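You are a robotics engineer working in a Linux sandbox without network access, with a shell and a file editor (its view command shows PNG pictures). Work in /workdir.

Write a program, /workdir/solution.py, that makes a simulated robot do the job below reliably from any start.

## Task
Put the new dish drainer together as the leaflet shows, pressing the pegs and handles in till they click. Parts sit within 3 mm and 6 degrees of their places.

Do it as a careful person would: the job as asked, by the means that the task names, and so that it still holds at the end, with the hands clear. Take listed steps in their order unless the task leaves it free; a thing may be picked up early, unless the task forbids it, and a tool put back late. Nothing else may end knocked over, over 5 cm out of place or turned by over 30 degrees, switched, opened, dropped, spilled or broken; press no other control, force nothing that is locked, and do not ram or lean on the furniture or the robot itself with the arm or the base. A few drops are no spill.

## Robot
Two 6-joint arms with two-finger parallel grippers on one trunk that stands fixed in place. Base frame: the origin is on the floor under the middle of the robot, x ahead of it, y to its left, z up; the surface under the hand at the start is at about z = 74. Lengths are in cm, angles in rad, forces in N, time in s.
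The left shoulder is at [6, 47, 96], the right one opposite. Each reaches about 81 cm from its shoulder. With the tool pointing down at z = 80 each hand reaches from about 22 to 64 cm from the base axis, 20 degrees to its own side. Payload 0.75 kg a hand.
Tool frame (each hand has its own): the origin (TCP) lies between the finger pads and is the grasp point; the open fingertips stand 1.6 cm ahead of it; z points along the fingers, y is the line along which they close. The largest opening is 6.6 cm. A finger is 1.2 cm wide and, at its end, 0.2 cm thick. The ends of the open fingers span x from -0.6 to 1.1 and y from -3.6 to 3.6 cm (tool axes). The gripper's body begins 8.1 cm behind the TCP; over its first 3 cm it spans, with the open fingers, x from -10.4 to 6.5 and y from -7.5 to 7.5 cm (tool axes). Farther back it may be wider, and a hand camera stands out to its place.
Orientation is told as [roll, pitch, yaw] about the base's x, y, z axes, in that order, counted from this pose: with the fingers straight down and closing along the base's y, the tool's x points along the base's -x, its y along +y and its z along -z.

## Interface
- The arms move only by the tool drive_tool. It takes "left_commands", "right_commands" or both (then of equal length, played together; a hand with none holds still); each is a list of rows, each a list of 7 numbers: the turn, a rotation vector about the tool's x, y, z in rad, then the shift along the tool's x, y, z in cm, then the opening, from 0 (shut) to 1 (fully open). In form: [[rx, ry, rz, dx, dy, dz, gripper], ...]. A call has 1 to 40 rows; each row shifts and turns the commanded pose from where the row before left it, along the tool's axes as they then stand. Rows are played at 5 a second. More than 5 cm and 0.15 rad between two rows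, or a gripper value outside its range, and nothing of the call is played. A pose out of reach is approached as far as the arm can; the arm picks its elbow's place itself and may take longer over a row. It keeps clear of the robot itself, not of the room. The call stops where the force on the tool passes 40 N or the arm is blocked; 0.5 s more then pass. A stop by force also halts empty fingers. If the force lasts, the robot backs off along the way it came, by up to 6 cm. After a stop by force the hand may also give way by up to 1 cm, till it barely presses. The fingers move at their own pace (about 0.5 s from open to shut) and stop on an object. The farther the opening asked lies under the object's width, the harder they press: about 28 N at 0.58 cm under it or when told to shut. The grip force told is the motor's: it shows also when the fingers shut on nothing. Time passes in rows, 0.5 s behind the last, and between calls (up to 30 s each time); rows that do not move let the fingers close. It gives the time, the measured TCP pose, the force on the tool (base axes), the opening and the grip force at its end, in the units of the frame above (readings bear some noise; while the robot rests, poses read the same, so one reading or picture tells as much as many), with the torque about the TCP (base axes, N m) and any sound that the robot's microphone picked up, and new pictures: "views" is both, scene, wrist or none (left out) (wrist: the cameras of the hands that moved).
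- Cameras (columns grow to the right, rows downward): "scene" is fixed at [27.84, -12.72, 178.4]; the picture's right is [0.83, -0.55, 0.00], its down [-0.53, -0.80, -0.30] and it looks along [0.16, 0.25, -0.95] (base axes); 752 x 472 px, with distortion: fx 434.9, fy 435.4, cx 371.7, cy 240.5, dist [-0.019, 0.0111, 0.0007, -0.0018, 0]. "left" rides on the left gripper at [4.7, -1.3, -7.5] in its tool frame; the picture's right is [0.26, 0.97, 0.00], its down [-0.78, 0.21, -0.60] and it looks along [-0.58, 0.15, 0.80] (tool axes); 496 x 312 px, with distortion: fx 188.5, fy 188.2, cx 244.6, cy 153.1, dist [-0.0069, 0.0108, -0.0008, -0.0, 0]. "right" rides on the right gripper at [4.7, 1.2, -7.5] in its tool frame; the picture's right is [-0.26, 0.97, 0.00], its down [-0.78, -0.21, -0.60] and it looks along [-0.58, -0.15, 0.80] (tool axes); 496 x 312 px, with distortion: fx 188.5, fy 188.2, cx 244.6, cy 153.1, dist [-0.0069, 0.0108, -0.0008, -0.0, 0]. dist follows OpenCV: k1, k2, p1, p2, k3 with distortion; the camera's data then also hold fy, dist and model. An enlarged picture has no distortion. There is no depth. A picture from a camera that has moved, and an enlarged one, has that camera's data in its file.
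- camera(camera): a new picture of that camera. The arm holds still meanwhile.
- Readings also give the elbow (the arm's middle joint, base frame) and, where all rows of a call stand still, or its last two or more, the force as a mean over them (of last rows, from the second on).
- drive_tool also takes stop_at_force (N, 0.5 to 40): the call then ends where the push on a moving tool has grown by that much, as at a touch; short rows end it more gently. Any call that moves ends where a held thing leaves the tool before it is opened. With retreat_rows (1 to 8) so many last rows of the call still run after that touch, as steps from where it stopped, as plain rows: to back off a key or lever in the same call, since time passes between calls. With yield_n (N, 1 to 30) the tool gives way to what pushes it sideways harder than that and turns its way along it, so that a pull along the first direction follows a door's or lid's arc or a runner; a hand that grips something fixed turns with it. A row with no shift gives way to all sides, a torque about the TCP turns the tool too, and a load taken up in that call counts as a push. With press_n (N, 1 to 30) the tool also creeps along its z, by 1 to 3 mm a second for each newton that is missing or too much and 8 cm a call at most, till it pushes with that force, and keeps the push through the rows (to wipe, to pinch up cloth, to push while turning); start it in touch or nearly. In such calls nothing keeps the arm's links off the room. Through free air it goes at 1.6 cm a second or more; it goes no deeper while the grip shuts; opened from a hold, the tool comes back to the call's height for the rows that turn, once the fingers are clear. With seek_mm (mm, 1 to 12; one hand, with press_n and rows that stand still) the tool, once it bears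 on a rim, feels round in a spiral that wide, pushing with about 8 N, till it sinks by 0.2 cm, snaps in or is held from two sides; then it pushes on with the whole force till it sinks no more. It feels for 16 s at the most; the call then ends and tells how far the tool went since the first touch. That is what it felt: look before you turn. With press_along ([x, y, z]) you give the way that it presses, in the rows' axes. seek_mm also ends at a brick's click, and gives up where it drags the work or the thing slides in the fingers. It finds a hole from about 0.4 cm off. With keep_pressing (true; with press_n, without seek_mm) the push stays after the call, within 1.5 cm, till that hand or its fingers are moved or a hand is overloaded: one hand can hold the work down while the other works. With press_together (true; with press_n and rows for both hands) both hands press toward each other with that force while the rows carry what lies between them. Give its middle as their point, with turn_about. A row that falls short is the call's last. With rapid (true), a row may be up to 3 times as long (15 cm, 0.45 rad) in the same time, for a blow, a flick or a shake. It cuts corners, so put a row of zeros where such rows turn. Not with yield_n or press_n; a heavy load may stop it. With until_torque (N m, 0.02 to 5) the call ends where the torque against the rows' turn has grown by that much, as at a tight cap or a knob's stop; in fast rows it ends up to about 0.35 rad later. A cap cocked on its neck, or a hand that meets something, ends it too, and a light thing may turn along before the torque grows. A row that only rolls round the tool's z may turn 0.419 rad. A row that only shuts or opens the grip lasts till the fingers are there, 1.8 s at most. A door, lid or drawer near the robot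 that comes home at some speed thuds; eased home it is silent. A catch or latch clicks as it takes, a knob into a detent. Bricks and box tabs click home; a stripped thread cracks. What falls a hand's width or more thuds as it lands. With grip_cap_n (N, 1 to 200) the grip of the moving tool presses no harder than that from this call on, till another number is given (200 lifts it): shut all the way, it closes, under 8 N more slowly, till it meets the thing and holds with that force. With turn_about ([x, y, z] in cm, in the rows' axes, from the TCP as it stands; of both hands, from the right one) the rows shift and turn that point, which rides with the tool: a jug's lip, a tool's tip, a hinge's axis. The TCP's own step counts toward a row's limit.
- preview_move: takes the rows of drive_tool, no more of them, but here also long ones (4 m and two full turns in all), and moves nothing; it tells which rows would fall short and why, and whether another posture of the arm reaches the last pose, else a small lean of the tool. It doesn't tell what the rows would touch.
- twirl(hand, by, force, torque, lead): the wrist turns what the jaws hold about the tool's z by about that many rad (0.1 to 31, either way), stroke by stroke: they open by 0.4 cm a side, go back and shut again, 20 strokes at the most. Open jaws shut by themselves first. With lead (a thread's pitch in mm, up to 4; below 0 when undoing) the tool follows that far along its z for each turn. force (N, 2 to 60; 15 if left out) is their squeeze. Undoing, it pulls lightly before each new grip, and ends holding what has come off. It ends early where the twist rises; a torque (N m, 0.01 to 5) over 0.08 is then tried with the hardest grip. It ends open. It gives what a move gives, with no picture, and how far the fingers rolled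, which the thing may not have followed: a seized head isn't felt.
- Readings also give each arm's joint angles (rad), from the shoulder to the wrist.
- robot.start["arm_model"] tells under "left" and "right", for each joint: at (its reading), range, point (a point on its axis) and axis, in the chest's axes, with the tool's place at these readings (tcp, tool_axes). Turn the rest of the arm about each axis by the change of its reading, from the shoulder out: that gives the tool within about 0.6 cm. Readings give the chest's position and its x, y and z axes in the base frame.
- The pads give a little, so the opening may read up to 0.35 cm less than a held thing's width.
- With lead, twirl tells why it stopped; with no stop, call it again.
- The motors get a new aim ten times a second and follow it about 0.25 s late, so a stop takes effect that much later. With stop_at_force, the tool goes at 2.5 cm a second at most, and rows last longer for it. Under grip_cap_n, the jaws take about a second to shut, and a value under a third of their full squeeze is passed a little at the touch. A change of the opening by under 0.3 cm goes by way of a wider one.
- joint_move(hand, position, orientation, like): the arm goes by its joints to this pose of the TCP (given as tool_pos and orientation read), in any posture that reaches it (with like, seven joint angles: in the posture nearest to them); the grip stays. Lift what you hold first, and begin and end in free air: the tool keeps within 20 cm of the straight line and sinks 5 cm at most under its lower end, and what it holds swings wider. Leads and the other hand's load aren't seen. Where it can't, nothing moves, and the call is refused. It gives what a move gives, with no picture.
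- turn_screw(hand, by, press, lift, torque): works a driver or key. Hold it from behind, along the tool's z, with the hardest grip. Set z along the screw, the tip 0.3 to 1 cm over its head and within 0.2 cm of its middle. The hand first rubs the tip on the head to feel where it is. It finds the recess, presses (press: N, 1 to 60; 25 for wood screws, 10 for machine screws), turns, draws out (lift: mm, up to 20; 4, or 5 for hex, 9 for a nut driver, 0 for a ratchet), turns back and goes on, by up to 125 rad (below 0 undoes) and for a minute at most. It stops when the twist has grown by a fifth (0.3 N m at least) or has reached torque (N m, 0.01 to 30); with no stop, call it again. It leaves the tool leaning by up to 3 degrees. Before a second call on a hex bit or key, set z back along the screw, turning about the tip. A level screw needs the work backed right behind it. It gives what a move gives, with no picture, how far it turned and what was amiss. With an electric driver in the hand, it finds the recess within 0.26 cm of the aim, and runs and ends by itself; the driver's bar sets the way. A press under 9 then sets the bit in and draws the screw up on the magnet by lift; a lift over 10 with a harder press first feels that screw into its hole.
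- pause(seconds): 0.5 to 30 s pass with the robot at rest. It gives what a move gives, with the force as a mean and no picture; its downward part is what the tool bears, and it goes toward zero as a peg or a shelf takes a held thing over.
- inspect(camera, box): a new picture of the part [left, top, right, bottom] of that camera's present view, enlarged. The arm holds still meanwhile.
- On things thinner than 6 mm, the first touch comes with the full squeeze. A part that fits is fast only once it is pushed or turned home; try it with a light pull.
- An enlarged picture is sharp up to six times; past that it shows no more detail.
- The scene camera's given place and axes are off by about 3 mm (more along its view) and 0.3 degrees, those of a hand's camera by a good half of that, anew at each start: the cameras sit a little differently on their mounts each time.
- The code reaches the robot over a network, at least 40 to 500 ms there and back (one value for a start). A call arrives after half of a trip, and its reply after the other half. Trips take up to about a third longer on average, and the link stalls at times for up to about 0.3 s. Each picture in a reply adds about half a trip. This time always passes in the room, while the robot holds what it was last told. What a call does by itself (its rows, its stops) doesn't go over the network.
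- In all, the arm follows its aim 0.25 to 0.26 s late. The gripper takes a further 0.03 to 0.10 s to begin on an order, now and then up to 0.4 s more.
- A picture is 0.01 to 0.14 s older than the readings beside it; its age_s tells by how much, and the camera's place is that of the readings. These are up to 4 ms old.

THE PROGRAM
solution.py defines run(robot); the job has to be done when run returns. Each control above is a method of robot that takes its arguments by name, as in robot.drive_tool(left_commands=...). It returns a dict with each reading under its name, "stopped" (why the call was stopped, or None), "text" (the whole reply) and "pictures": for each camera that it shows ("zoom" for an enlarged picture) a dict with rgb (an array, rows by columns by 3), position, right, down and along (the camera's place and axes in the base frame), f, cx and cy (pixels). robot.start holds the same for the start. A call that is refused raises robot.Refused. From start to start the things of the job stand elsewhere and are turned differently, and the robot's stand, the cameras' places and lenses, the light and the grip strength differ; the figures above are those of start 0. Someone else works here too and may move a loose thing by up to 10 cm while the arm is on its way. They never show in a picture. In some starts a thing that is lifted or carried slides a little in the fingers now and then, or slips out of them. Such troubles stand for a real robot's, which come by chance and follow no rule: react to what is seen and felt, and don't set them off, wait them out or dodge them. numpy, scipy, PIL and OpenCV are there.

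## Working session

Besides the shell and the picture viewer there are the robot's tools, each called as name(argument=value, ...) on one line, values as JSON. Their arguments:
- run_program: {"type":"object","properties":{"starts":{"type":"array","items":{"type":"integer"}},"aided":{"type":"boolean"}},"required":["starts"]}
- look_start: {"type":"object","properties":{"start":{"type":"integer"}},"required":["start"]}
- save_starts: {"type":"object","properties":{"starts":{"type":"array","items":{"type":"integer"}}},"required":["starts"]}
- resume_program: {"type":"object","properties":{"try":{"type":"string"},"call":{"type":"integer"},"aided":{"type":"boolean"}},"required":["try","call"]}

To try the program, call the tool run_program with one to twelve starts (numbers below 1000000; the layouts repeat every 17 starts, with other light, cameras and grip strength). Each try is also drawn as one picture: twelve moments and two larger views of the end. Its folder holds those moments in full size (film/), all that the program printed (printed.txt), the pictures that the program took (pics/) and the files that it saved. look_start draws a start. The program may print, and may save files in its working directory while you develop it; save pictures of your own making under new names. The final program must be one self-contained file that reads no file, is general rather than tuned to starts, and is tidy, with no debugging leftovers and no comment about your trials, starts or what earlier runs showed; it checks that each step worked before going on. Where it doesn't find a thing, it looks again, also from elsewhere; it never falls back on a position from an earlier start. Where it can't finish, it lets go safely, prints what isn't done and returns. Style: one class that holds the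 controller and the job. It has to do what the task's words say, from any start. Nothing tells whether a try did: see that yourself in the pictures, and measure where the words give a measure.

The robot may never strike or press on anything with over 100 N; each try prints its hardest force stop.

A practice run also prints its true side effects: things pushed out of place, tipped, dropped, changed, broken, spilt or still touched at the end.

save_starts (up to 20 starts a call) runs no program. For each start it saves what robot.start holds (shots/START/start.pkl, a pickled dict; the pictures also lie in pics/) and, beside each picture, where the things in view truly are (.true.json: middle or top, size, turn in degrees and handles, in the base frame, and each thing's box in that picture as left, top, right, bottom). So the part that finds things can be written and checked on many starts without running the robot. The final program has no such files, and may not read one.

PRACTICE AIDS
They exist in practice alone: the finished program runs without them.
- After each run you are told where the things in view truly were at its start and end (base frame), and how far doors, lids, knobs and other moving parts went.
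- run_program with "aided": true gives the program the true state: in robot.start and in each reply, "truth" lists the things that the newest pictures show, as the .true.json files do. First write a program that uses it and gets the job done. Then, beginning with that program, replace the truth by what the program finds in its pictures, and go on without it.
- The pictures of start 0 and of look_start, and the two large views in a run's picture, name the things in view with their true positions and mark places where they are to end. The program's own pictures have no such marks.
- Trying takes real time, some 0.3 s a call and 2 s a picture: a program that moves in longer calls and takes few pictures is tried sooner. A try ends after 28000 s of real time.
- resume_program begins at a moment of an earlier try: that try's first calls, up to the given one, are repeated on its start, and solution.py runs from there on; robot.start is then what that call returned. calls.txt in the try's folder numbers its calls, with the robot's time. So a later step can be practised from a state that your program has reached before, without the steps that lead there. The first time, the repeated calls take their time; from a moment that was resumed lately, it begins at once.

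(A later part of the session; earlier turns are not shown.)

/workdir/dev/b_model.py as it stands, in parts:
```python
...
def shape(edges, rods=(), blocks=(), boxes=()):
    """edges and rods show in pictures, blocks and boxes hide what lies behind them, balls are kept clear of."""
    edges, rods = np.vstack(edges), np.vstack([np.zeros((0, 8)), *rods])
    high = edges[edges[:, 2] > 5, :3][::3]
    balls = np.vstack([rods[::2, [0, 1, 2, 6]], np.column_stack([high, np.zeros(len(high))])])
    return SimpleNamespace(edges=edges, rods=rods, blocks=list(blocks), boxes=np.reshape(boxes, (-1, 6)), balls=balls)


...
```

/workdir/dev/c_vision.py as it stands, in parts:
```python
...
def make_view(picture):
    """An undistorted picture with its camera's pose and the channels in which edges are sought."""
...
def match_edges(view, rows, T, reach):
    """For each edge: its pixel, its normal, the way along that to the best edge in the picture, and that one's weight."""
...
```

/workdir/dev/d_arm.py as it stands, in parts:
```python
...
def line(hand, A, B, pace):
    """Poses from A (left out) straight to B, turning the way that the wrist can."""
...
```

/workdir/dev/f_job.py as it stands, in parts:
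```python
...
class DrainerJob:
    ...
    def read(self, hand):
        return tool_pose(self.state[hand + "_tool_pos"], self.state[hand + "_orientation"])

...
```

View /workdir/a.png

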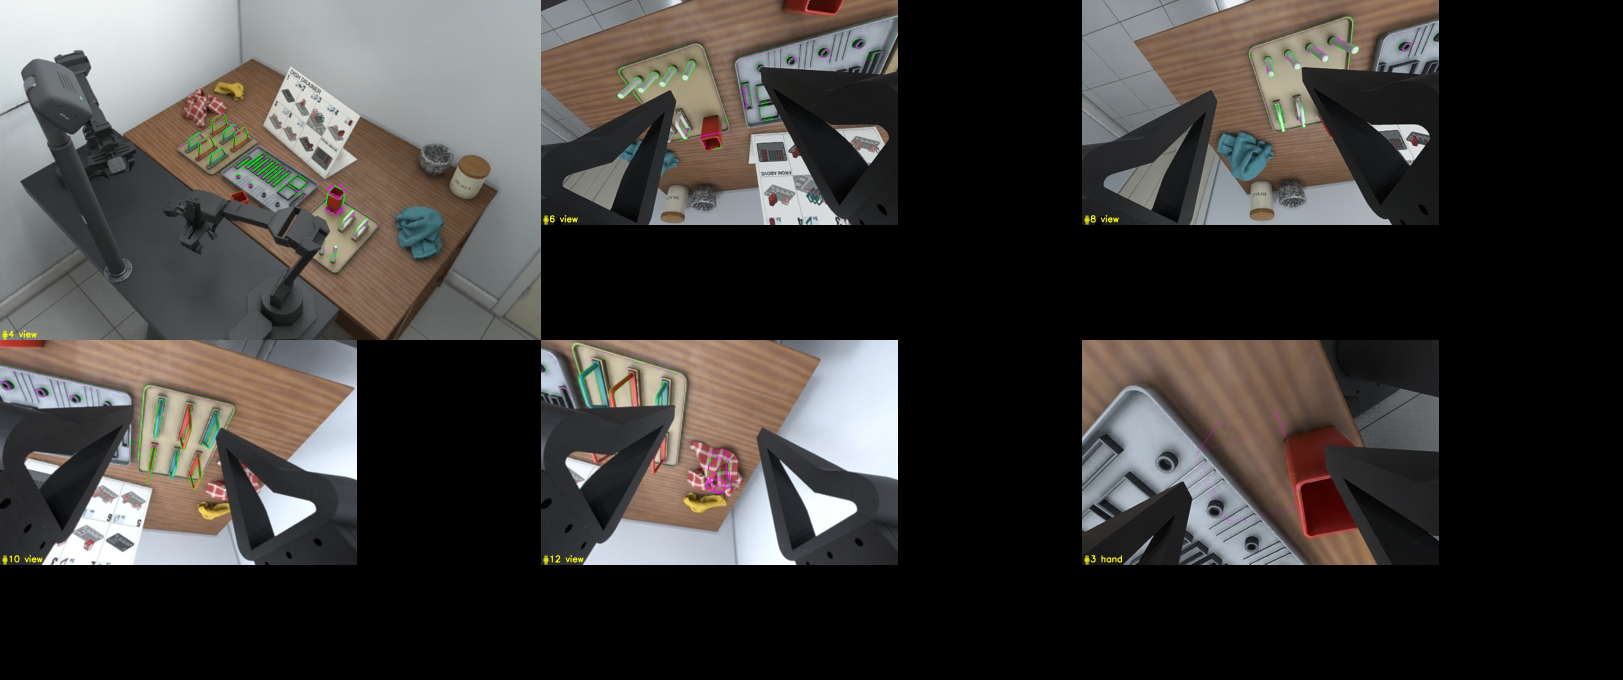

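```bash
cd /workdir; cat dev/util.py dev/sheet.py; cat > dev/ld.py <<'EOF'
import pickle,glob,sys,os
HERE=os.path.dirname(os.path.abspath(__file__))
exec(''.join(open(os.path.join(HERE,n)).read() for n in 'a_geom.py b_model.py c_vision.py d_arm.py e_survey.py e_zplan.py f_job.py'.split()))
np.set_printoptions(precision=2,suppress=True,linewidth=200)
def load(pat):
    P={}
    for f in sorted(glob.glob(pat+'/dump.pkl')):
        with open(f,'rb') as h:
            while True:
                try: r=pickle.load(h)
                except EOFError: break
                r['run']=f.split('/')[-2]; P.setdefault((r['run'],r['call']),[]).append(r)
    return P
def view_of(r):
    rgb=cv2.imdecode(r['png'],1); T=r['T']
    v=make_view(dict(rgb=rgb,right=T[:3,0],down=T[:3,1],along=T[:3,2],position=T[:3,3],f=r['f'],cx=r['centre'][0],cy=r['centre'][1]))
    v.hidden=cv2.imdecode(r['hidden'],0); v.fingers=r['fingers']; v.tool=r['tool']; v.read=r['read']
    return v
def draw(v,fits,sc=2):
    im=cv2.resize(v.rgb.astype(np.uint8)[:,:,::-1],None,fx=sc,fy=sc,interpolation=cv2.INTER_CUBIC)
    for rows,E in fits:
        for p,nn,aa,b in zip(*match_edges(v,rows,E,2.5)):
            q=(p+0.5)*sc-0.5; t=nn[::-1]*[1,-1]*1.2
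            cv2.line(im,tuple(np.rint((q-t)*8).astype(int)),tuple(np.rint((q+t)*8).astype(int)),(0,200,0) if b>0.2 and abs(aa)<1.2 else (255,0,255),1,cv2.LINE_AA,3)
    return im
def sheet(ims,cols):
    h=max(i.shape[0] for i in ims); w=max(i.shape[1] for i in ims); out=np.zeros((h*-(-len(ims)//cols),w*cols,3),np.uint8)
    for k,i in enumerate(ims): out[k//cols*h:k//cols*h+i.shape[0],k%cols*w:k%cols*w+i.shape[1]]=i
    return out
def label(im,s): cv2.putText(im,s,(3,im.shape[0]-6),0,0.45,(0,255,255),1,cv2.LINE_AA); return im
def held(P,kind): return {k:L for k,L in P.items() if L[0]['fingers'] and L[0]['args'][0][0][0]==kind}
EOF
cat > dev/q2.py <<'EOF'
from ld import *
P=load('/workdir/runs/027*'); H=held(P,'handle'); print(len(P),len(H))
ims=[]
for k,L in H.items():
    t=[t for t in L[0]['truth'] if t['name']=='drainer handle']
    print(k[0][-2:],k[1],[ (x['tilt']) for x in t],end='; ')
r=L[0]; v=view_of(r); print(v.rgb.shape,v.f, [t for t in r['truth'] if t['name']=='drainer handle'])
EOF
cd dev; python q2.py
```

```text
import os,sys,pickle,json,glob
HERE=os.path.dirname(os.path.abspath(__file__))
def load(*names):
    ns={}
    for n in names:
        p=os.path.join(HERE,n); exec(compile(open(p).read(),p,'exec'),ns)
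    return ns
import numpy as np, cv2
np.set_printoptions(precision=3,suppress=True,linewidth=200)
def readpic(png):
    p=json.load(open(png[:-4]+'.json')); p={k:(np.array(v) if isinstance(v,list) else v) for k,v in p.items()}
    p['rgb']=cv2.imread(png)[:,:,::-1].copy(); return p
def draw(S,view,items,scale=2,gamma=0.8):
    im=cv2.resize((255*(view.rgb/255.)**gamma).astype(np.uint8)[:,:,::-1],None,fx=scale,fy=scale,interpolation=cv2.INTER_CUBIC).copy()
    for rows,T in items:
        if not len(rows): continue
        px,n,way,w=S['match_edges'](view,rows,T,2.5)
        for p,nn,a,b in zip(px,n,way,w):
            q=(p+0.5)*scale-0.5; t=nn[::-1]*[1,-1]*1.5
            col=(0,255,0) if b>0.2 and abs(a)<1.2 else (255,0,255)
            cv2.line(im,tuple(np.rint((q-t)*8).astype(int)),tuple(np.rint((q+t)*8).astype(int)),col,1,cv2.LINE_AA,3)
    return im
from util import *
import sys
def sheet(ims,cols,w=None):
    h=max(i.shape[0] for i in ims); W=max(i.shape[1] for i in ims)
    rows=(len(ims)+cols-1)//cols
    out=np.zeros((rows*h,cols*W,3),np.uint8)
    for k,i in enumerate(ims): out[k//cols*h:k//cols*h+i.shape[0],k%cols*W:k%cols*W+i.shape[1]]=i
    return out
if __name__=='__main__':
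    L=pickle.load(open(sys.argv[1],'rb'))
    idx=[int(a) for a in sys.argv[3:]] or range(len(L))
    for i,l in enumerate(L): print(i,l['tag'],l['cam'],l['box'],l['pic']['rgb'].shape,round(l['pic']['f']))
    cv2.imwrite('a.png',sheet([L[i]['pic']['rgb'][:,:,::-1] for i in idx],int(sys.argv[2])))
202 73
37 52 [0, 1]; 37 54 [0, 0]; 37 58 [0, 1]; 37 61 [0, 1]; 37 84 [2, 0]; 37 86 [1, 0]; 37 91 [2, 0]; 37 94 [1, 0]; 37 97 [1, 0]; 37 100 [1, 0]; 37 104 [1, 0]; 40 15 [2, 0]; 40 17 [1, 0]; 40 20 [1, 0]; 40 23 [2, 0]; 40 87 [10, 3]; 40 89 [10, 2]; 40 92 [10, 1]; 40 95 [10, 6]; 40 98 [10, 6]; 40 100 [10, 2]; 40 105 [10, 11]; 40 108 [10, 10]; 40 110 [10, 8]; 40 115 [10, 11]; 40 118 [10, 10]; 40 121 [10, 12]; 40 124 [10, 12]; 40 127 [10, 11]; 40 129 [10, 9]; 40 132 [10, 11]; 42 32 [1, 0]; 42 34 [0, 0]; 42 36 [1, 0]; 42 39 [1, 0]; 42 87 [0, 5]; 42 89 [0, 3]; 42 92 [0, 2]; 42 95 [0, 0]; 42 98 [0, 1]; 42 101 [0, 2]; 42 105 [0, 10]; 42 111 [0, 10]; 42 116 [0, 2]; 42 119 [0, 1]; 42 122 [0, 2]; 42 127 [0, 3]; 42 131 [0, 10]; 42 137 [0, 10]; 42 140 [0, 9]; 42 143 [0, 10]; 48 53 [0, 2]; 48 55 [0, 1]; 48 58 [0, 1]; 48 61 [0, 1]; 48 108 [2, 0]; 48 110 [0, 0]; 48 115 [2, 0]; 48 118 [6, 0]; 48 121 [5, 0]; 48 125 [3, 0]; 48 128 [1, 0]; 50 15 [1, 0]; 50 17 [1, 0]; 50 20 [1, 0]; 50 23 [0, 0]; 50 66 [0, 1]; 50 68 [0, 1]; 50 71 [0, 1]; 50 74 [0, 2]; 50 77 [0, 3]; 50 81 [0, 1]; 50 84 [0, 3]; (312, 496, 3) 294.9 [{'name': 'drainer handle', 'centre': [56.7, 2.2, 77.7], 'size': [1.2, 8.0, 6.5], 'yaw': -14.0, 'tilt': 0, 'foot_top_z': [74.5, 81.0]}, {'name': 'drainer handle', 'centre': [27.2, 9.7, 78.0], 'size': [1.2, 8.0, 6.5], 'yaw': -15.0, 'tilt': 3, 'foot_top_z': [74.6, 81.4]}]
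```

```bash
cd /workdir/dev; wc -l *.py; cat mk.sh; cat a_geom.py b_model.py
```

```text
    77 a_geom.py
    18 b1.py
   139 b_model.py
   158 b_model_param.py
     3 build.py
   272 c_vision.py
    62 cal0.py
    56 cal1.py
    11 cal2.py
   123 d_arm.py
   105 e_survey.py
   191 e_zplan.py
     4 ed.py
   623 f_job.py
    88 g_dev.py
    19 h1.py
    15 h2.py
    10 h3.py
    46 h4.py
    31 ld.py
    38 mot.py
    44 p1.py
    17 p2.py
    17 p3.py
     9 p4.py
     6 q1.py
     7 q2.py
    19 rect.py
    11 s1.py
    18 s2.py
    16 s3.py
     9 seg.py
    13 sheet.py
    17 st.py
    25 st2.py
    16 t1.py
    18 t2.py
    18 t3.py
    16 t4.py
    20 top.py
    22 util.py
     6 vc.py
     4 vs.py
    16 x1.py
     9 x2.py
    28 x3.py
    14 x4.py
    31 x5.py
    17 x6.py
    65 x7.py
  2617 total
cd /workdir; python dev/build.py a_geom.py b_model.py c_vision.py d_arm.py $(ls dev | grep '^e_.*py$') f_job.py g_dev.py $1 && python -c "import ast;ast.parse(open('solution.py').read())"; date
import math
from types import SimpleNamespace

import cv2
import numpy as np
from scipy.sparse import csr_matrix
from scipy.sparse.csgraph import dijkstra
from scipy.spatial.transform import Rotation

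# ---------------------------------------------------------------- rigid motions

UP = np.array([0.0, 0.0, 1.0])
TOOL_DOWN = np.diag([-1.0, 1.0, -1.0, 1.0])


def pose(place=(0, 0, 0), turn=(0, 0, 0)):
    """4 x 4 pose from a place and a rotation vector."""
    T = np.eye(4)
    T[:3, :3] = cv2.Rodrigues(np.asarray(turn, float))[0]
    T[:3, 3] = place
    return T


def flat(x, y, z, yaw=0.0):
    return pose((x, y, z), (0, 0, yaw))


def inverse(T):
    out = np.eye(4)
    out[:3, :3] = T[:3, :3].T
    out[:3, 3] = -T[:3, :3].T @ T[:3, 3]
    return out


def carry(T, points):
    return np.asarray(points, float) @ T[:3, :3].T + T[:3, 3]


def turn_of(T):
    return Rotation.from_matrix(T[:3, :3]).as_rotvec()


def yaw_of(T):
    return math.atan2(T[1, 0], T[0, 0])


def tilt_of(T):
    return math.acos(min(1.0, max(-1.0, T[2, 2])))


def wrap(angle, period=2 * math.pi):
    return (angle + period / 2) % period - period / 2


def unit(v):
    return v / np.maximum(np.linalg.norm(v, axis=-1, keepdims=True), 1e-9)


def moved(T, step):
    """T, or each of an array of poses, shifted by step[:3] and turned about its own origin by step[3:], in the outer axes."""
    out = T.copy()
    out[..., :3, :3] = pose(turn=step[3:])[:3, :3] @ T[..., :3, :3]
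    out[..., :3, 3] += step[:3]
    return out


def step_between(A, B):
    """The step with which moved() takes A to B."""
    return np.r_[B[:3, 3] - A[:3, 3], turn_of(B @ inverse(A))]


def lifted(T, height, aside=(0, 0)):
    out = T.copy()
    out[..., :3, 3] += [*aside, height]
    return out


# ---------------------------------------------------------------- shapes

# An edge is sought in one of these picture channels.
LIGHT, RED, TEAL, GLOW, PALE = range(5)
# Shades of faces, darkest first; only their order counts.
WALL, TOP, FLOOR, BRIM = 1, 2, 3, 4


def ring(hx, hy, radius, spacing):
    """Points and outward normals round a rounded rectangle of these half sizes."""
    points, normals = [], []
    for k in range(4):
        along, out = (hx, hy) if k % 2 else (hy, hx)
        n = np.array([math.cos(k * math.pi / 2), math.sin(k * math.pi / 2)])
        t = np.array([-n[1], n[0]])
        half = along - radius
        if half > 0.05:
            count = max(2, round(2 * half / spacing))
            for s in (np.arange(count) + 0.5) / count * 2 - 1:
                points.append(out * n + s * half * t)
                normals.append(n)
        if radius > 0.05:
            count = max(4, round(radius * math.pi / 2 / spacing))
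            for a in (np.arange(count) + 0.5) / count * math.pi / 2:
                m = math.cos(a) * n + math.sin(a) * t
                points.append((out - radius) * n + half * t + radius * m)
                normals.append(m)
    pad = np.zeros((len(points), 1))
    return np.hstack([points, pad]), np.hstack([normals, pad])


def swept(size, profile, at=(0, 0), outline=None, crease=LIGHT, spacing=0.4):
    """Edge samples of a cross-section swept round a rounded rectangle.

    profile: corners (inset, height, shade of the face that follows), from the outside inward.
    The first and the last one only give the direction of the faces beside them.
    A row of the result: point, tangent, two face normals, the two ways off the edge along these
    faces, their shades, convex or not, channel of the outline (-1: by shade), channel of the crease.
    """
    rows = []
    for before, (inset, z, shade), after in zip(profile, profile[1:], profile[2:]):
        points, n = ring(size[0] - inset, size[1] - inset, max(size[2] - inset, 0), spacing)
        a = unit(np.array([inset - before[0], z - before[1]]))
        b = unit(np.array([after[0] - inset, after[1] - z]))
        tags = [before[2], shade, a[0] * b[1] < a[1] * b[0], -1 if outline is None else outline, crease]
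        rows.append(np.hstack([points + [at[0], at[1], z], np.cross(UP, n),
                               a[1] * n + a[0] * UP, b[1] * n + b[0] * UP,
                               a[0] * n - a[1] * UP, b[1] * UP - b[0] * n, np.tile(tags, (len(n), 1))]))
    return np.vstack(rows)


def rod(path, radius, channel, spacing=0.25):
    """Samples along a round rod: centre, tangent, radius, channel of its outline."""
    path = np.asarray(path, float)
    run = np.r_[0, np.cumsum(np.linalg.norm(np.diff(path, axis=0), axis=1))]
    marks = np.concatenate([np.linspace(a, b, max(1, round((b - a) / spacing)), endpoint=False) for a, b in zip(run, run[1:])] + [run[-1:]])
    centres = np.column_stack([np.interp(marks, run, path[:, k]) for k in range(3)])
    radii = np.interp(marks, run[[0, -1]], np.broadcast_to(radius, 2))
    return np.column_stack([centres, unit(np.gradient(centres, axis=0)), radii, np.full(len(marks), channel)])


def block(hx, hy, radius, low, high):
    """Corners of a convex upright block."""
    rim = ring(hx, hy, max(radius, 0.06), 50)[0]
    return np.vstack([rim + low * UP, rim + high * UP])


def walls(size, thick, high, at=(0, 0)):
    """The four walls round a rectangle as boxes (low corner, high corner)."""
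    hx, hy = size[:2]
    spans = [(-hx, -hy, thick - hx, hy), (hx - thick, -hy, hx, hy), (-hx, -hy, hx, thick - hy), (-hx, hy - thick, hx, hy)]
    return [[x0 + at[0], y0 + at[1], 0, x1 + at[0], y1 + at[1], high] for x0, y0, x1, y1 in spans]


def shape(edges, rods=(), blocks=(), boxes=()):
    """edges and rods show in pictures, blocks and boxes hide what lies behind them, balls are kept clear of."""
    edges, rods = np.vstack(edges), np.vstack([np.zeros((0, 8)), *rods])
    high = edges[edges[:, 2] > 5, :3][::3]
    balls = np.vstack([rods[::2, [0, 1, 2, 6]], np.column_stack([high, np.zeros(len(high))])])
    return SimpleNamespace(edges=edges, rods=rods, blocks=list(blocks), boxes=np.reshape(boxes, (-1, 6)), balls=balls)


def dish_shape(size, high, sockets):
    """A shallow dish with a rim, and with bevelled sockets (place, half sizes) on its floor."""
    rim = [(0, 0, TOP), (0, high, BRIM), (RIM, high, TOP), (RIM, FLOOR_Z, FLOOR)]
    profile = [(-1, FLOOR_Z, FLOOR), (0, FLOOR_Z, WALL), (0, MOUTH_Z, TOP), (0.21, MOUTH_Z, TOP),
               (0.38, MOUTH_Z - 0.17, WALL), (0.38, FLOOR_Z, FLOOR), (0.5, FLOOR_Z, FLOOR)]
    edges, boxes = [swept(size, rim, outline=LIGHT)], walls(size, RIM, high)
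    for at, half in sockets:
        edges.append(swept(half, profile, at, spacing=0.2 if half[2] else 0.4))
        if not half[2]:
            boxes += walls(half, 0.38, MOUTH_Z - 0.17, at)
    return shape(edges, boxes=boxes)


def arch_shape(length, height, radius, spread, shoulder, bend, channel):
    """A hoop or a handle: a bent rod on a bar. It runs along x; the origin is under the bar's middle."""
    start, corner = np.array([spread, 0, 1.42]), np.array([shoulder, 0, height - radius])
    a, b = corner + bend * unit(start - corner), corner - [bend, 0, 0]
    half = [start] + [(1 - s) ** 2 * a + 2 * s * (1 - s) * corner + s * s * b for s in np.linspace(0, 1, 19)]
    path = half + [p * [-1, 1, 1] for p in half[::-1]]
    size = (length / 2, 0.6, 0)
    bar = swept(size, [(0.4, 0, TOP), (0, 0, TOP), (0, 1.42, TOP), (0.4, 1.42, TOP)], outline=channel, spacing=0.25)
    return shape([bar], [rod(path, radius, channel)], [block(*size, 0, 1.42)])


def peg_shape():
    collar = swept((0.88,) * 3, [(0.4, 1.25, TOP), (0, 1.25, TOP), (0, 1.74, TOP), (0.2, 2.0, TOP)], outline=PALE, spacing=0.12)
    cap = swept((0.6,) * 3, [(0, 5, TOP), (0, 9.1, TOP), (0.08, 9.27, TOP), (0.25, 9.35, TOP), (0.55, 9.35, TOP)], outline=PALE, spacing=0.15)
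    return shape([collar, cap], [rod([(0, 0, 2.2), (0, 0, 8.9)], (0.68, 0.6), PALE)],
                 [block(0.88, 0.88, 0.88, 1.25, 1.74), block(0.5, 0.5, 0.5, 0, 1.25)])


def cup_shape():
    profile = [(0.4, 0, WALL), (0.15, 0, WALL), (0, 0.15, WALL), (0, 9.47, TOP), (0.25, 9.47, WALL), (0.25, 5, WALL)]
    corners = [rod([(x, y, 0.3), (x, y, 9.3)], 0.6, RED) for x in (-2, 2) for y in (-2, 2)]
    return shape([swept((2.6, 2.6, 0.6), profile, outline=RED, crease=GLOW, spacing=0.25)], corners, [block(2.6, 2.6, 0.6, 0.1, 9.5)])


TABLE_Z, FLOOR_Z, MOUTH_Z, RIM = 74.0, 0.4, 1.6, 0.27
QUARTER = math.pi / 2

# Where the parts go, in the leaflet's order: kind, place on the base (x toward the cups) and turn.
SEATS = ([("tall", -11.8 + 2.9 * k, 4.2, QUARTER) for k in range(3)] + [("low", -11.8 + 2.9 * k, 4.2, QUARTER) for k in range(3, 6)]
         + [("cup", 9.5, y, 0) for y in (0.2, 7.2)] + [("handle", x, 0, QUARTER) for x in (-15.2, 15.2)]
         + [("peg", x, -7.2, 0) for x in (-10.8, -3.6, 3.6, 10.8)])
SOCKET = dict(tall=(1.0, 5.6, 0), low=(1.0, 5.6, 0), cup=(3.01, 3.01, 0), handle=(1.0, 4.4, 0), peg=(0.95, 0.95, 0.95))

# Where the packing trays hold them.
HOLDERS = dict(hoop_tray=[("tall" if (x > 0) == (y != 0) else "low", x, y) for x in (-7, 7) for y in (-7, 0, 7)],
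               peg_tray=[("handle", 6, y) for y in (-2, -8)] + [("peg", -10.5, y) for y in (-7.5, -2.5, 2.5, 7.5)])
HOLDER = dict(tall=(5.68, 1.06, 0), low=(5.68, 1.06, 0), handle=(4.47, 1.06, 0), peg=(0.94, 0.94, 0.94))

SHAPES = dict(base=dish_shape((17, 11.5, 1.65), 2.22, [((x, y), SOCKET[kind]) for kind, x, y, _ in SEATS]),
              tall=arch_shape(10.4, 9.28, 0.35, 4.58, 2.8, 1.05, RED), low=arch_shape(10.4, 6.5, 0.35, 4.58, 2.8, 1.0, TEAL),
              handle=arch_shape(8.0, 6.45, 0.47, 3.45, 3.12, 1.15, PALE), peg=peg_shape(), cup=cup_shape(),
              **{tray: dish_shape((14.5, 11.5, 1.8), 1.3, [((x, y), HOLDER[kind]) for kind, x, y in held]) for tray, held in HOLDERS.items()})
```

```bash
cd /workdir/dev; cat c_vision.py
```

```text
# ---------------------------------------------------------------- pictures


def make_view(picture):
    """An undistorted picture with its camera's pose and the channels in which edges are sought."""
    T = np.eye(4)
    T[:3, :3] = Rotation.from_matrix(np.column_stack([picture[k] for k in ("right", "down", "along")])).as_matrix()
    T[:3, 3] = picture["position"]
    rgb = picture["rgb"].astype(np.float32)
    r, g, b = cv2.split(rgb)
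    channels = [np.log(0.4 * g + 0.6 * b + 30),
                1.5 * np.clip((r - g) / (r + g + 20), 0.1, 0.6),
                1.5 * np.clip((g - r) / (r + g + 20), 0.0, 0.5),
                np.log(r + 30),
                4 * np.log(b + 200) - 2 * np.log(r + 200)]
    return SimpleNamespace(T=T, f=picture["f"], centre=np.array([picture["cx"], picture["cy"]]), rgb=rgb,
                           channels=channels, slopes={}, fits=[], hidden=np.zeros(r.shape, np.uint8), fingers=None)


def slopes(view, blur):
    """Gradients (channel, row, column, 2) of the view at this blur, scaled to the height of a step."""
    if blur not in view.slopes:
        soft = [cv2.GaussianBlur(c, (0, 0), blur) for c in view.channels]
        gain = 2.5 * math.hypot(blur, 0.9) / 8
        view.slopes[blur] = np.stack([np.dstack([cv2.Sobel(c, -1, 1, 0), cv2.Sobel(c, -1, 0, 1)]) for c in soft]) * gain
    return view.slopes[blur]


def project(view, points):
    """Pixels and depths of points."""
    q = (np.asarray(points, float) - view.T[:3, 3]) @ view.T[:3, :3]
    depth = np.maximum(q[..., 2], 0.5)
    return view.centre + view.f * q[..., :2] / depth[..., None], depth


def lookup(image, pixels, outside=0):
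    """The image's values at the nearest pixels."""
    x, y = np.rint(np.clip(pixels, -1, 9999)).astype(int).T
    inside = (x >= 0) & (y >= 0) & (x < image.shape[1]) & (y < image.shape[0])
    return np.where(inside, image[np.where(inside, y, 0), np.where(inside, x, 0)], outside).T


def paint_hull(mask, pixels):
    corners = np.rint(np.clip(pixels, -8000, 8000) * 8).astype(np.int32)
    cv2.fillConvexPoly(mask, cv2.convexHull(corners), 1, shift=3)


def silhouette(view, kind, T):
    mask = np.zeros_like(view.hidden)
    form = SHAPES[kind]
    for corners in form.blocks:
        pixels, depth = project(view, carry(T, corners))
        if depth.min() > 1:
            paint_hull(mask, pixels)
    if len(form.rods):
        centres = carry(T, form.rods[:, :3])
        across = unit(np.cross(centres - view.T[:3, 3], view.T[:3, 1]))
        other = unit(np.cross(across, centres - view.T[:3, 3]))
        angles = np.arange(12)[:, None, None] * math.pi / 6
        pixels, depth = project(view, centres + form.rods[:, 6:7] * (np.cos(angles) * across + np.sin(angles) * other))
        for k in np.flatnonzero(depth.min(axis=0) > 1):
            paint_hull(mask, pixels[:, k])
    return mask


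def grown(mask, pixels):
    size = 2 * max(1, round(pixels)) + 1
    return cv2.dilate(mask, np.ones((size, size), np.uint8))


def edges_of(view, kind, T, hidden=None, above=-1.0):
    """The edges that a thing at T shows in the view: point, tangent, way to the brighter side (own axes), channel."""
    form = SHAPES[kind]
    eye = carry(inverse(T), view.T[:3, 3])
    e = form.edges
    sight = unit(eye - e[:, :3])
    first, second = (e[:, 6:9] * sight).sum(1) > 0.06, (e[:, 9:12] * sight).sum(1) > 0.06
    both, outline = first & second, (first != second) & (e[:, 20] > 0)
    contrast = np.where(both, e[:, 18] - e[:, 19], np.where(e[:, 21] >= 0, 1, np.where(first, e[:, 18], e[:, 19]) - FLOOR))
    side = np.where(first[:, None], e[:, 12:15], e[:, 15:18]) * np.sign(contrast)[:, None]
    channel = np.where(both, e[:, 22], np.maximum(e[:, 21], LIGHT))
    rows = [np.column_stack([e[:, :6], side, channel, outline])[(both | outline) & (contrast != 0)]]
    r = form.rods
    sight = unit(eye - r[:, :3])
    across = np.cross(r[:, 3:6], sight)
    slant = np.linalg.norm(across, axis=1)
    sides = [(r[slant > 0.12], sign * unit(across[slant > 0.12])) for sign in (-1, 1)]
    for k in np.flatnonzero((slant[1:-1] < np.minimum(slant[:-2], slant[2:]) - 1e-4) & (slant[1:-1] < 0.14)) + 1:
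        sides.append((r[[k] * 24], unit(np.cross(ring(1, 1, 1, 0.26)[1], sight[k]))))
    for centres, out in sides:
        along = unit(np.cross(out, eye - centres[:, :3]))
        rows.append(np.column_stack([centres[:, :3] + centres[:, 6:7] * out, along, -out, centres[:, 7], np.ones(len(out))]))
    rows = np.vstack(rows)
    pixels, normals, depth = edge_pixels(view, rows, T)
    covered = view.hidden if hidden is None else view.hidden | hidden
    keep = (lookup(covered, pixels + 3 * normals, 1) == 0) & (lookup(covered, pixels - 3 * normals, 1) == 0)
    keep &= (depth > 2) & (rows[:, 2] > above)
    if form.blocks:
        keep &= (rows[:, 10] == 0) | (lookup(silhouette(view, kind, T), pixels - 2.5 * normals) == 0)
    rows = rows[keep]
    if view.fingers:
        mount, opening = view.fingers
        rays = mount[:3, 3] + np.linspace(0.25, 0.97, 30)[:, None, None] * (carry(mount @ inverse(view.T) @ T, rows[:, :3]) - mount[:3, 3])
        rows = rows[hand_gaps(rays, opening + 0.24 * (1.6 - rays[..., 2]))[:2].min(axis=(0, 1)) > 0]
    if len(form.boxes):
        ray = eye - rows[:, None, :3]
        ray[np.abs(ray) < 1e-6] = 1e-6
        a, b = (form.boxes[:, :3] + 0.04 - rows[:, None, :3]) / ray, (form.boxes[:, 3:] - 0.04 - rows[:, None, :3]) / ray
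        enter, leave = np.minimum(a, b).max(2), np.maximum(a, b).min(2)
        rows = rows[~((enter < leave) & (enter > 0)).any(1)]
    return rows


def edge_pixels(view, rows, T):
    """Pixels of the edges, their normals in the picture (toward the brighter side) and their depths."""
    points = carry(T, rows[:, :3])
    pixels, depth = project(view, points)
    along = project(view, points + 0.02 * rows[:, 3:6] @ T[:3, :3].T)[0] - pixels
    side = project(view, points + 0.02 * rows[:, 6:9] @ T[:3, :3].T)[0] - pixels
    normals = unit(along[:, ::-1] * [1, -1])
    return pixels, normals * np.where((normals * side).sum(1) < 0, -1, 1)[:, None], depth


def match_edges(view, rows, T, reach):
    """For each edge: its pixel, its normal, the way along that to the best edge in the picture, and that one's weight."""
    pixels, normals, _ = edge_pixels(view, rows, T)
    blur = 2.0 if reach > 7 else 1.0
    ways = np.arange(-math.ceil(reach) - 1, math.ceil(reach) + 2)
    probes = (pixels[:, None] + ways[None, :, None] * normals[:, None]).astype(np.float32)
    found = np.zeros(probes.shape, np.float32)
    for channel in np.unique(rows[:, 9]).astype(int):
        mine = rows[:, 9] == channel
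        found[mine] = cv2.remap(slopes(view, blur)[channel], probes[mine], None, cv2.INTER_LINEAR)
    rise = (found * normals[:, None]).sum(2)
    rise = np.where(rows[:, 9:10] == PALE, np.abs(rise), rise)
    straight = rise > 0.88 * np.linalg.norm(found, axis=2)
    left, mid, right = rise[:, :-2], rise[:, 1:-1], rise[:, 2:]
    worth = np.clip((mid - 0.03) / 0.12, 0, 1) * straight[:, 1:-1] * (mid >= left) * (mid > right)
    best = np.argmax(worth * np.sqrt(np.clip(mid, 0, 0.6)) * np.exp(-(ways[1:-1] / reach) ** 2), axis=1)
    k = np.arange(len(rows)), best
    fine = 0.5 * (left[k] - right[k]) / np.minimum(left[k] - 2 * mid[k] + right[k], -1e-6)
    return pixels, normals, ways[1:-1][best] + np.clip(fine, -0.5, 0.5), worth[k]


def edge_rates(view, rows, T, normals, pivot):
    """How far each edge moves along its normal for a shift, and a turn about the pivot (outer axes)."""
    points = carry(T, rows[:, :3])
    pixels, depth = project(view, points)
    slant = ((pixels - view.centre) * normals).sum(1) / view.f
    rate = np.column_stack([normals, -slant]) @ view.T[:3, :3].T * (view.f / depth)[:, None]
    return np.hstack([rate, np.cross(points - pivot, rate)])


def refine(view, rows, T, prior, spread, reaches):
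    """Moves T till its edges lie on the picture's. prior: the expected pose's frame (T's own at that pose, pivot) and spread."""
    expected, frame = prior
    axes = np.kron(np.eye(2), frame[:3, :3])
    stiffness = axes @ np.diag(1 / np.square(spread)) @ axes.T
    offset = inverse(expected) @ frame
    for reach in reaches:
        _, normals, way, weight = match_edges(view, rows, T, reach)
        here = T @ offset
        rates, gone = edge_rates(view, rows, T, normals, here[:3, 3]), step_between(frame, here)
        step, scale = np.zeros(6), max(0.7, reach / 4)
        for soft in (2.0, 1.4, 1.0, 1.0):
            w = weight / (1 + ((way - rates @ step) / (soft * scale)) ** 2) ** 2 / (2.5 * scale) ** 2
            step = np.linalg.solve(rates.T * w @ rates + stiffness, rates.T * w @ way - stiffness @ gone)
        T = moved(here, step) @ inverse(offset)
    return T


def agreement(view, rows, T):
    """The share of the edges that the picture shows in their places."""
    if len(rows) < 12:
        return 0.0
    _, _, way, weight = match_edges(view, rows, T, 2.5)
    return float(np.mean(np.sqrt(weight) * np.exp(-(way / 1.5) ** 2)))


def hide_fingers(view, tool, opening):
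    """Marks the pixels of a hand's view that its own fingers cover."""
    wedge = [(x, y, z) for z, xs, ys in ((1.65, (-0.4, 0.9), (0, 0.3)), (-4.4, (-2.6, 2.7), (0, 2.2))) for x in xs for y in ys]
    root = [(x, y, z) for z, xs in ((-4.0, (-3.0, 2.5)), (-5.0, (-3.0, 2.9)), (-6.6, (-3.0, 2.3))) for x in xs for y in (0, 4.4)]
    for side in (-1, 1):
        for corners in (wedge, root):
            paint_hull(view.hidden, project(view, carry(tool, (np.array(corners) + [0, opening / 2, 0]) * [1, side, 1]))[0])
    view.hidden = grown(view.hidden, 2)


def grid(*axes):
    return np.stack(np.meshgrid(*axes, indexing="ij"), -1).reshape(-1, len(axes))


def span(reach, step):
    count = math.floor(reach / step + 0.5)
    return np.arange(-count, count + 1) * step


def likely_steps(view, rows, T, pivot, steps, slack, count):
    """Those few of the steps (shift, turn about the pivot) that best lay the edges within slack pixels of the picture's."""
    rows = rows[np.random.default_rng(0).permutation(len(rows))[:260]]
    _, normals, _ = edge_pixels(view, rows, T)
    sectors = np.rint(np.arctan2(normals[:, 1], normals[:, 0]) * 8 / math.pi).astype(int) % 16
    kinds, index = np.unique(rows[:, 9].astype(int) * 16 + sectors, return_inverse=True)
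    maps = []
    for kind in kinds:
        slope = slopes(view, 1.3)[kind // 16]
        rise = slope @ np.float32([math.cos(kind * math.pi / 8), math.sin(kind * math.pi / 8)])
        rise = np.abs(rise) if kind // 16 == PALE else rise
        fit = np.clip((rise - 0.04) / 0.2, 0, 1) * (rise > 0.92 * cv2.magnitude(slope[..., 0].copy(), slope[..., 1].copy()))
        fit = cv2.GaussianBlur(cv2.dilate(fit, np.ones((2 * slack - 1,) * 2, np.uint8)), (0, 0), slack / 2)
        fit -= 0.7 * cv2.blur(fit, (10 * slack + 1,) * 2)
        maps.append(cv2.copyMakeBorder(np.where(view.hidden > 0, np.float32(0), fit), 1, 1, 1, 1, cv2.BORDER_CONSTANT, value=0))
    maps, arms, scores = np.array(maps), (carry(T, rows[:, :3]) - pivot).astype(np.float32), []
    for chunk in np.array_split(steps, len(steps) // 1500 + 1):
        turns = (view.T[:3, :3].T @ Rotation.from_rotvec(chunk[:, 3:]).as_matrix()).astype(np.float32)
        q = turns @ arms.T + ((pivot + chunk[:, :3] - view.T[:3, 3]) @ view.T[:3, :3]).astype(np.float32)[:, :, None]
        scale = view.f / np.maximum(q[:, 2], 0.5)
        x = np.clip(q[:, 0] * scale + view.centre[0] + 1.5, 0, maps.shape[2] - 1).astype(np.int32)
        y = np.clip(q[:, 1] * scale + view.centre[1] + 1.5, 0, maps.shape[1] - 1).astype(np.int32)
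        scores.append(maps[index, y, x].mean(1))
    scores, best = np.concatenate(scores), []
    middle = arms[:: max(1, len(arms) // 6)]
    places = steps[:, None, :3] + np.cross(steps[:, None, 3:], middle)
    apart = 4 * slack * np.linalg.norm(middle.mean(0) + pivot - view.T[:3, 3]) / view.f
    for _ in range(count):
        k = int(np.argmax(scores))
        best.append(steps[k])
        scores[np.linalg.norm(places - places[k], axis=2).max(1) < apart] = -9
    return best


def about(pivot, step):
    """The motion that turns about the pivot and shifts, as a pose."""
    return pose(pivot + step[:3], step[3:]) @ pose(-pivot)


def scene_edges(view, things, others=()):
    """The edges of several things (kind, pose, height above which it shows) in the base frame, as far as nothing hides them."""
    eye, rows = view.T[:3, 3], []
    covers = [(np.linalg.norm(T[:3, 3] - eye), silhouette(view, kind, T)) for kind, T, _ in [*things, *others]]
    for k, (kind, T, above) in enumerate(things):
        hidden = np.zeros_like(view.hidden)
        for j, (far, cover) in enumerate(covers):
            if j != k and (far < covers[k][0] or not SHAPES[kind].blocks):
                hidden |= cover
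        mine = edges_of(view, kind, T, hidden, above)
        mine[:, :9] = (mine[:, :9].reshape(-1, 3) @ T[:3, :3].T).reshape(-1, 9)
        mine[:, :3] += T[:3, 3]
        rows.append(mine)
    return np.vstack(rows)


def register(view, things, others, frame, spread, steps=None, slack=4):
    """The motion that lays the things on the view, and how well. It is a small one in the frame, or near one of the steps."""
    still, pivot = np.eye(4), frame[:3, 3]
    rows = scene_edges(view, things, others)
    if len(rows) < 12:
        return still, 0.0
    tries = [still]
    if steps is not None:
        tries += [about(pivot, step) for step in likely_steps(view, rows, still, pivot, steps, slack, 4)]
    tries = [refine(view, rows, E, (still, frame), spread, (10, 7, 5, 3)) for E in tries]
    E = max(tries, key=lambda E: agreement(view, rows, E))
    camera, view.T = view.T, inverse(E) @ view.T
    rows = scene_edges(view, things, others)
    view.T = camera
    E = refine(view, rows, E, (still, frame), spread, (4, 3, 2, 2))
    view.fits.append((rows, E))
    return E, agreement(view, rows, E)
```

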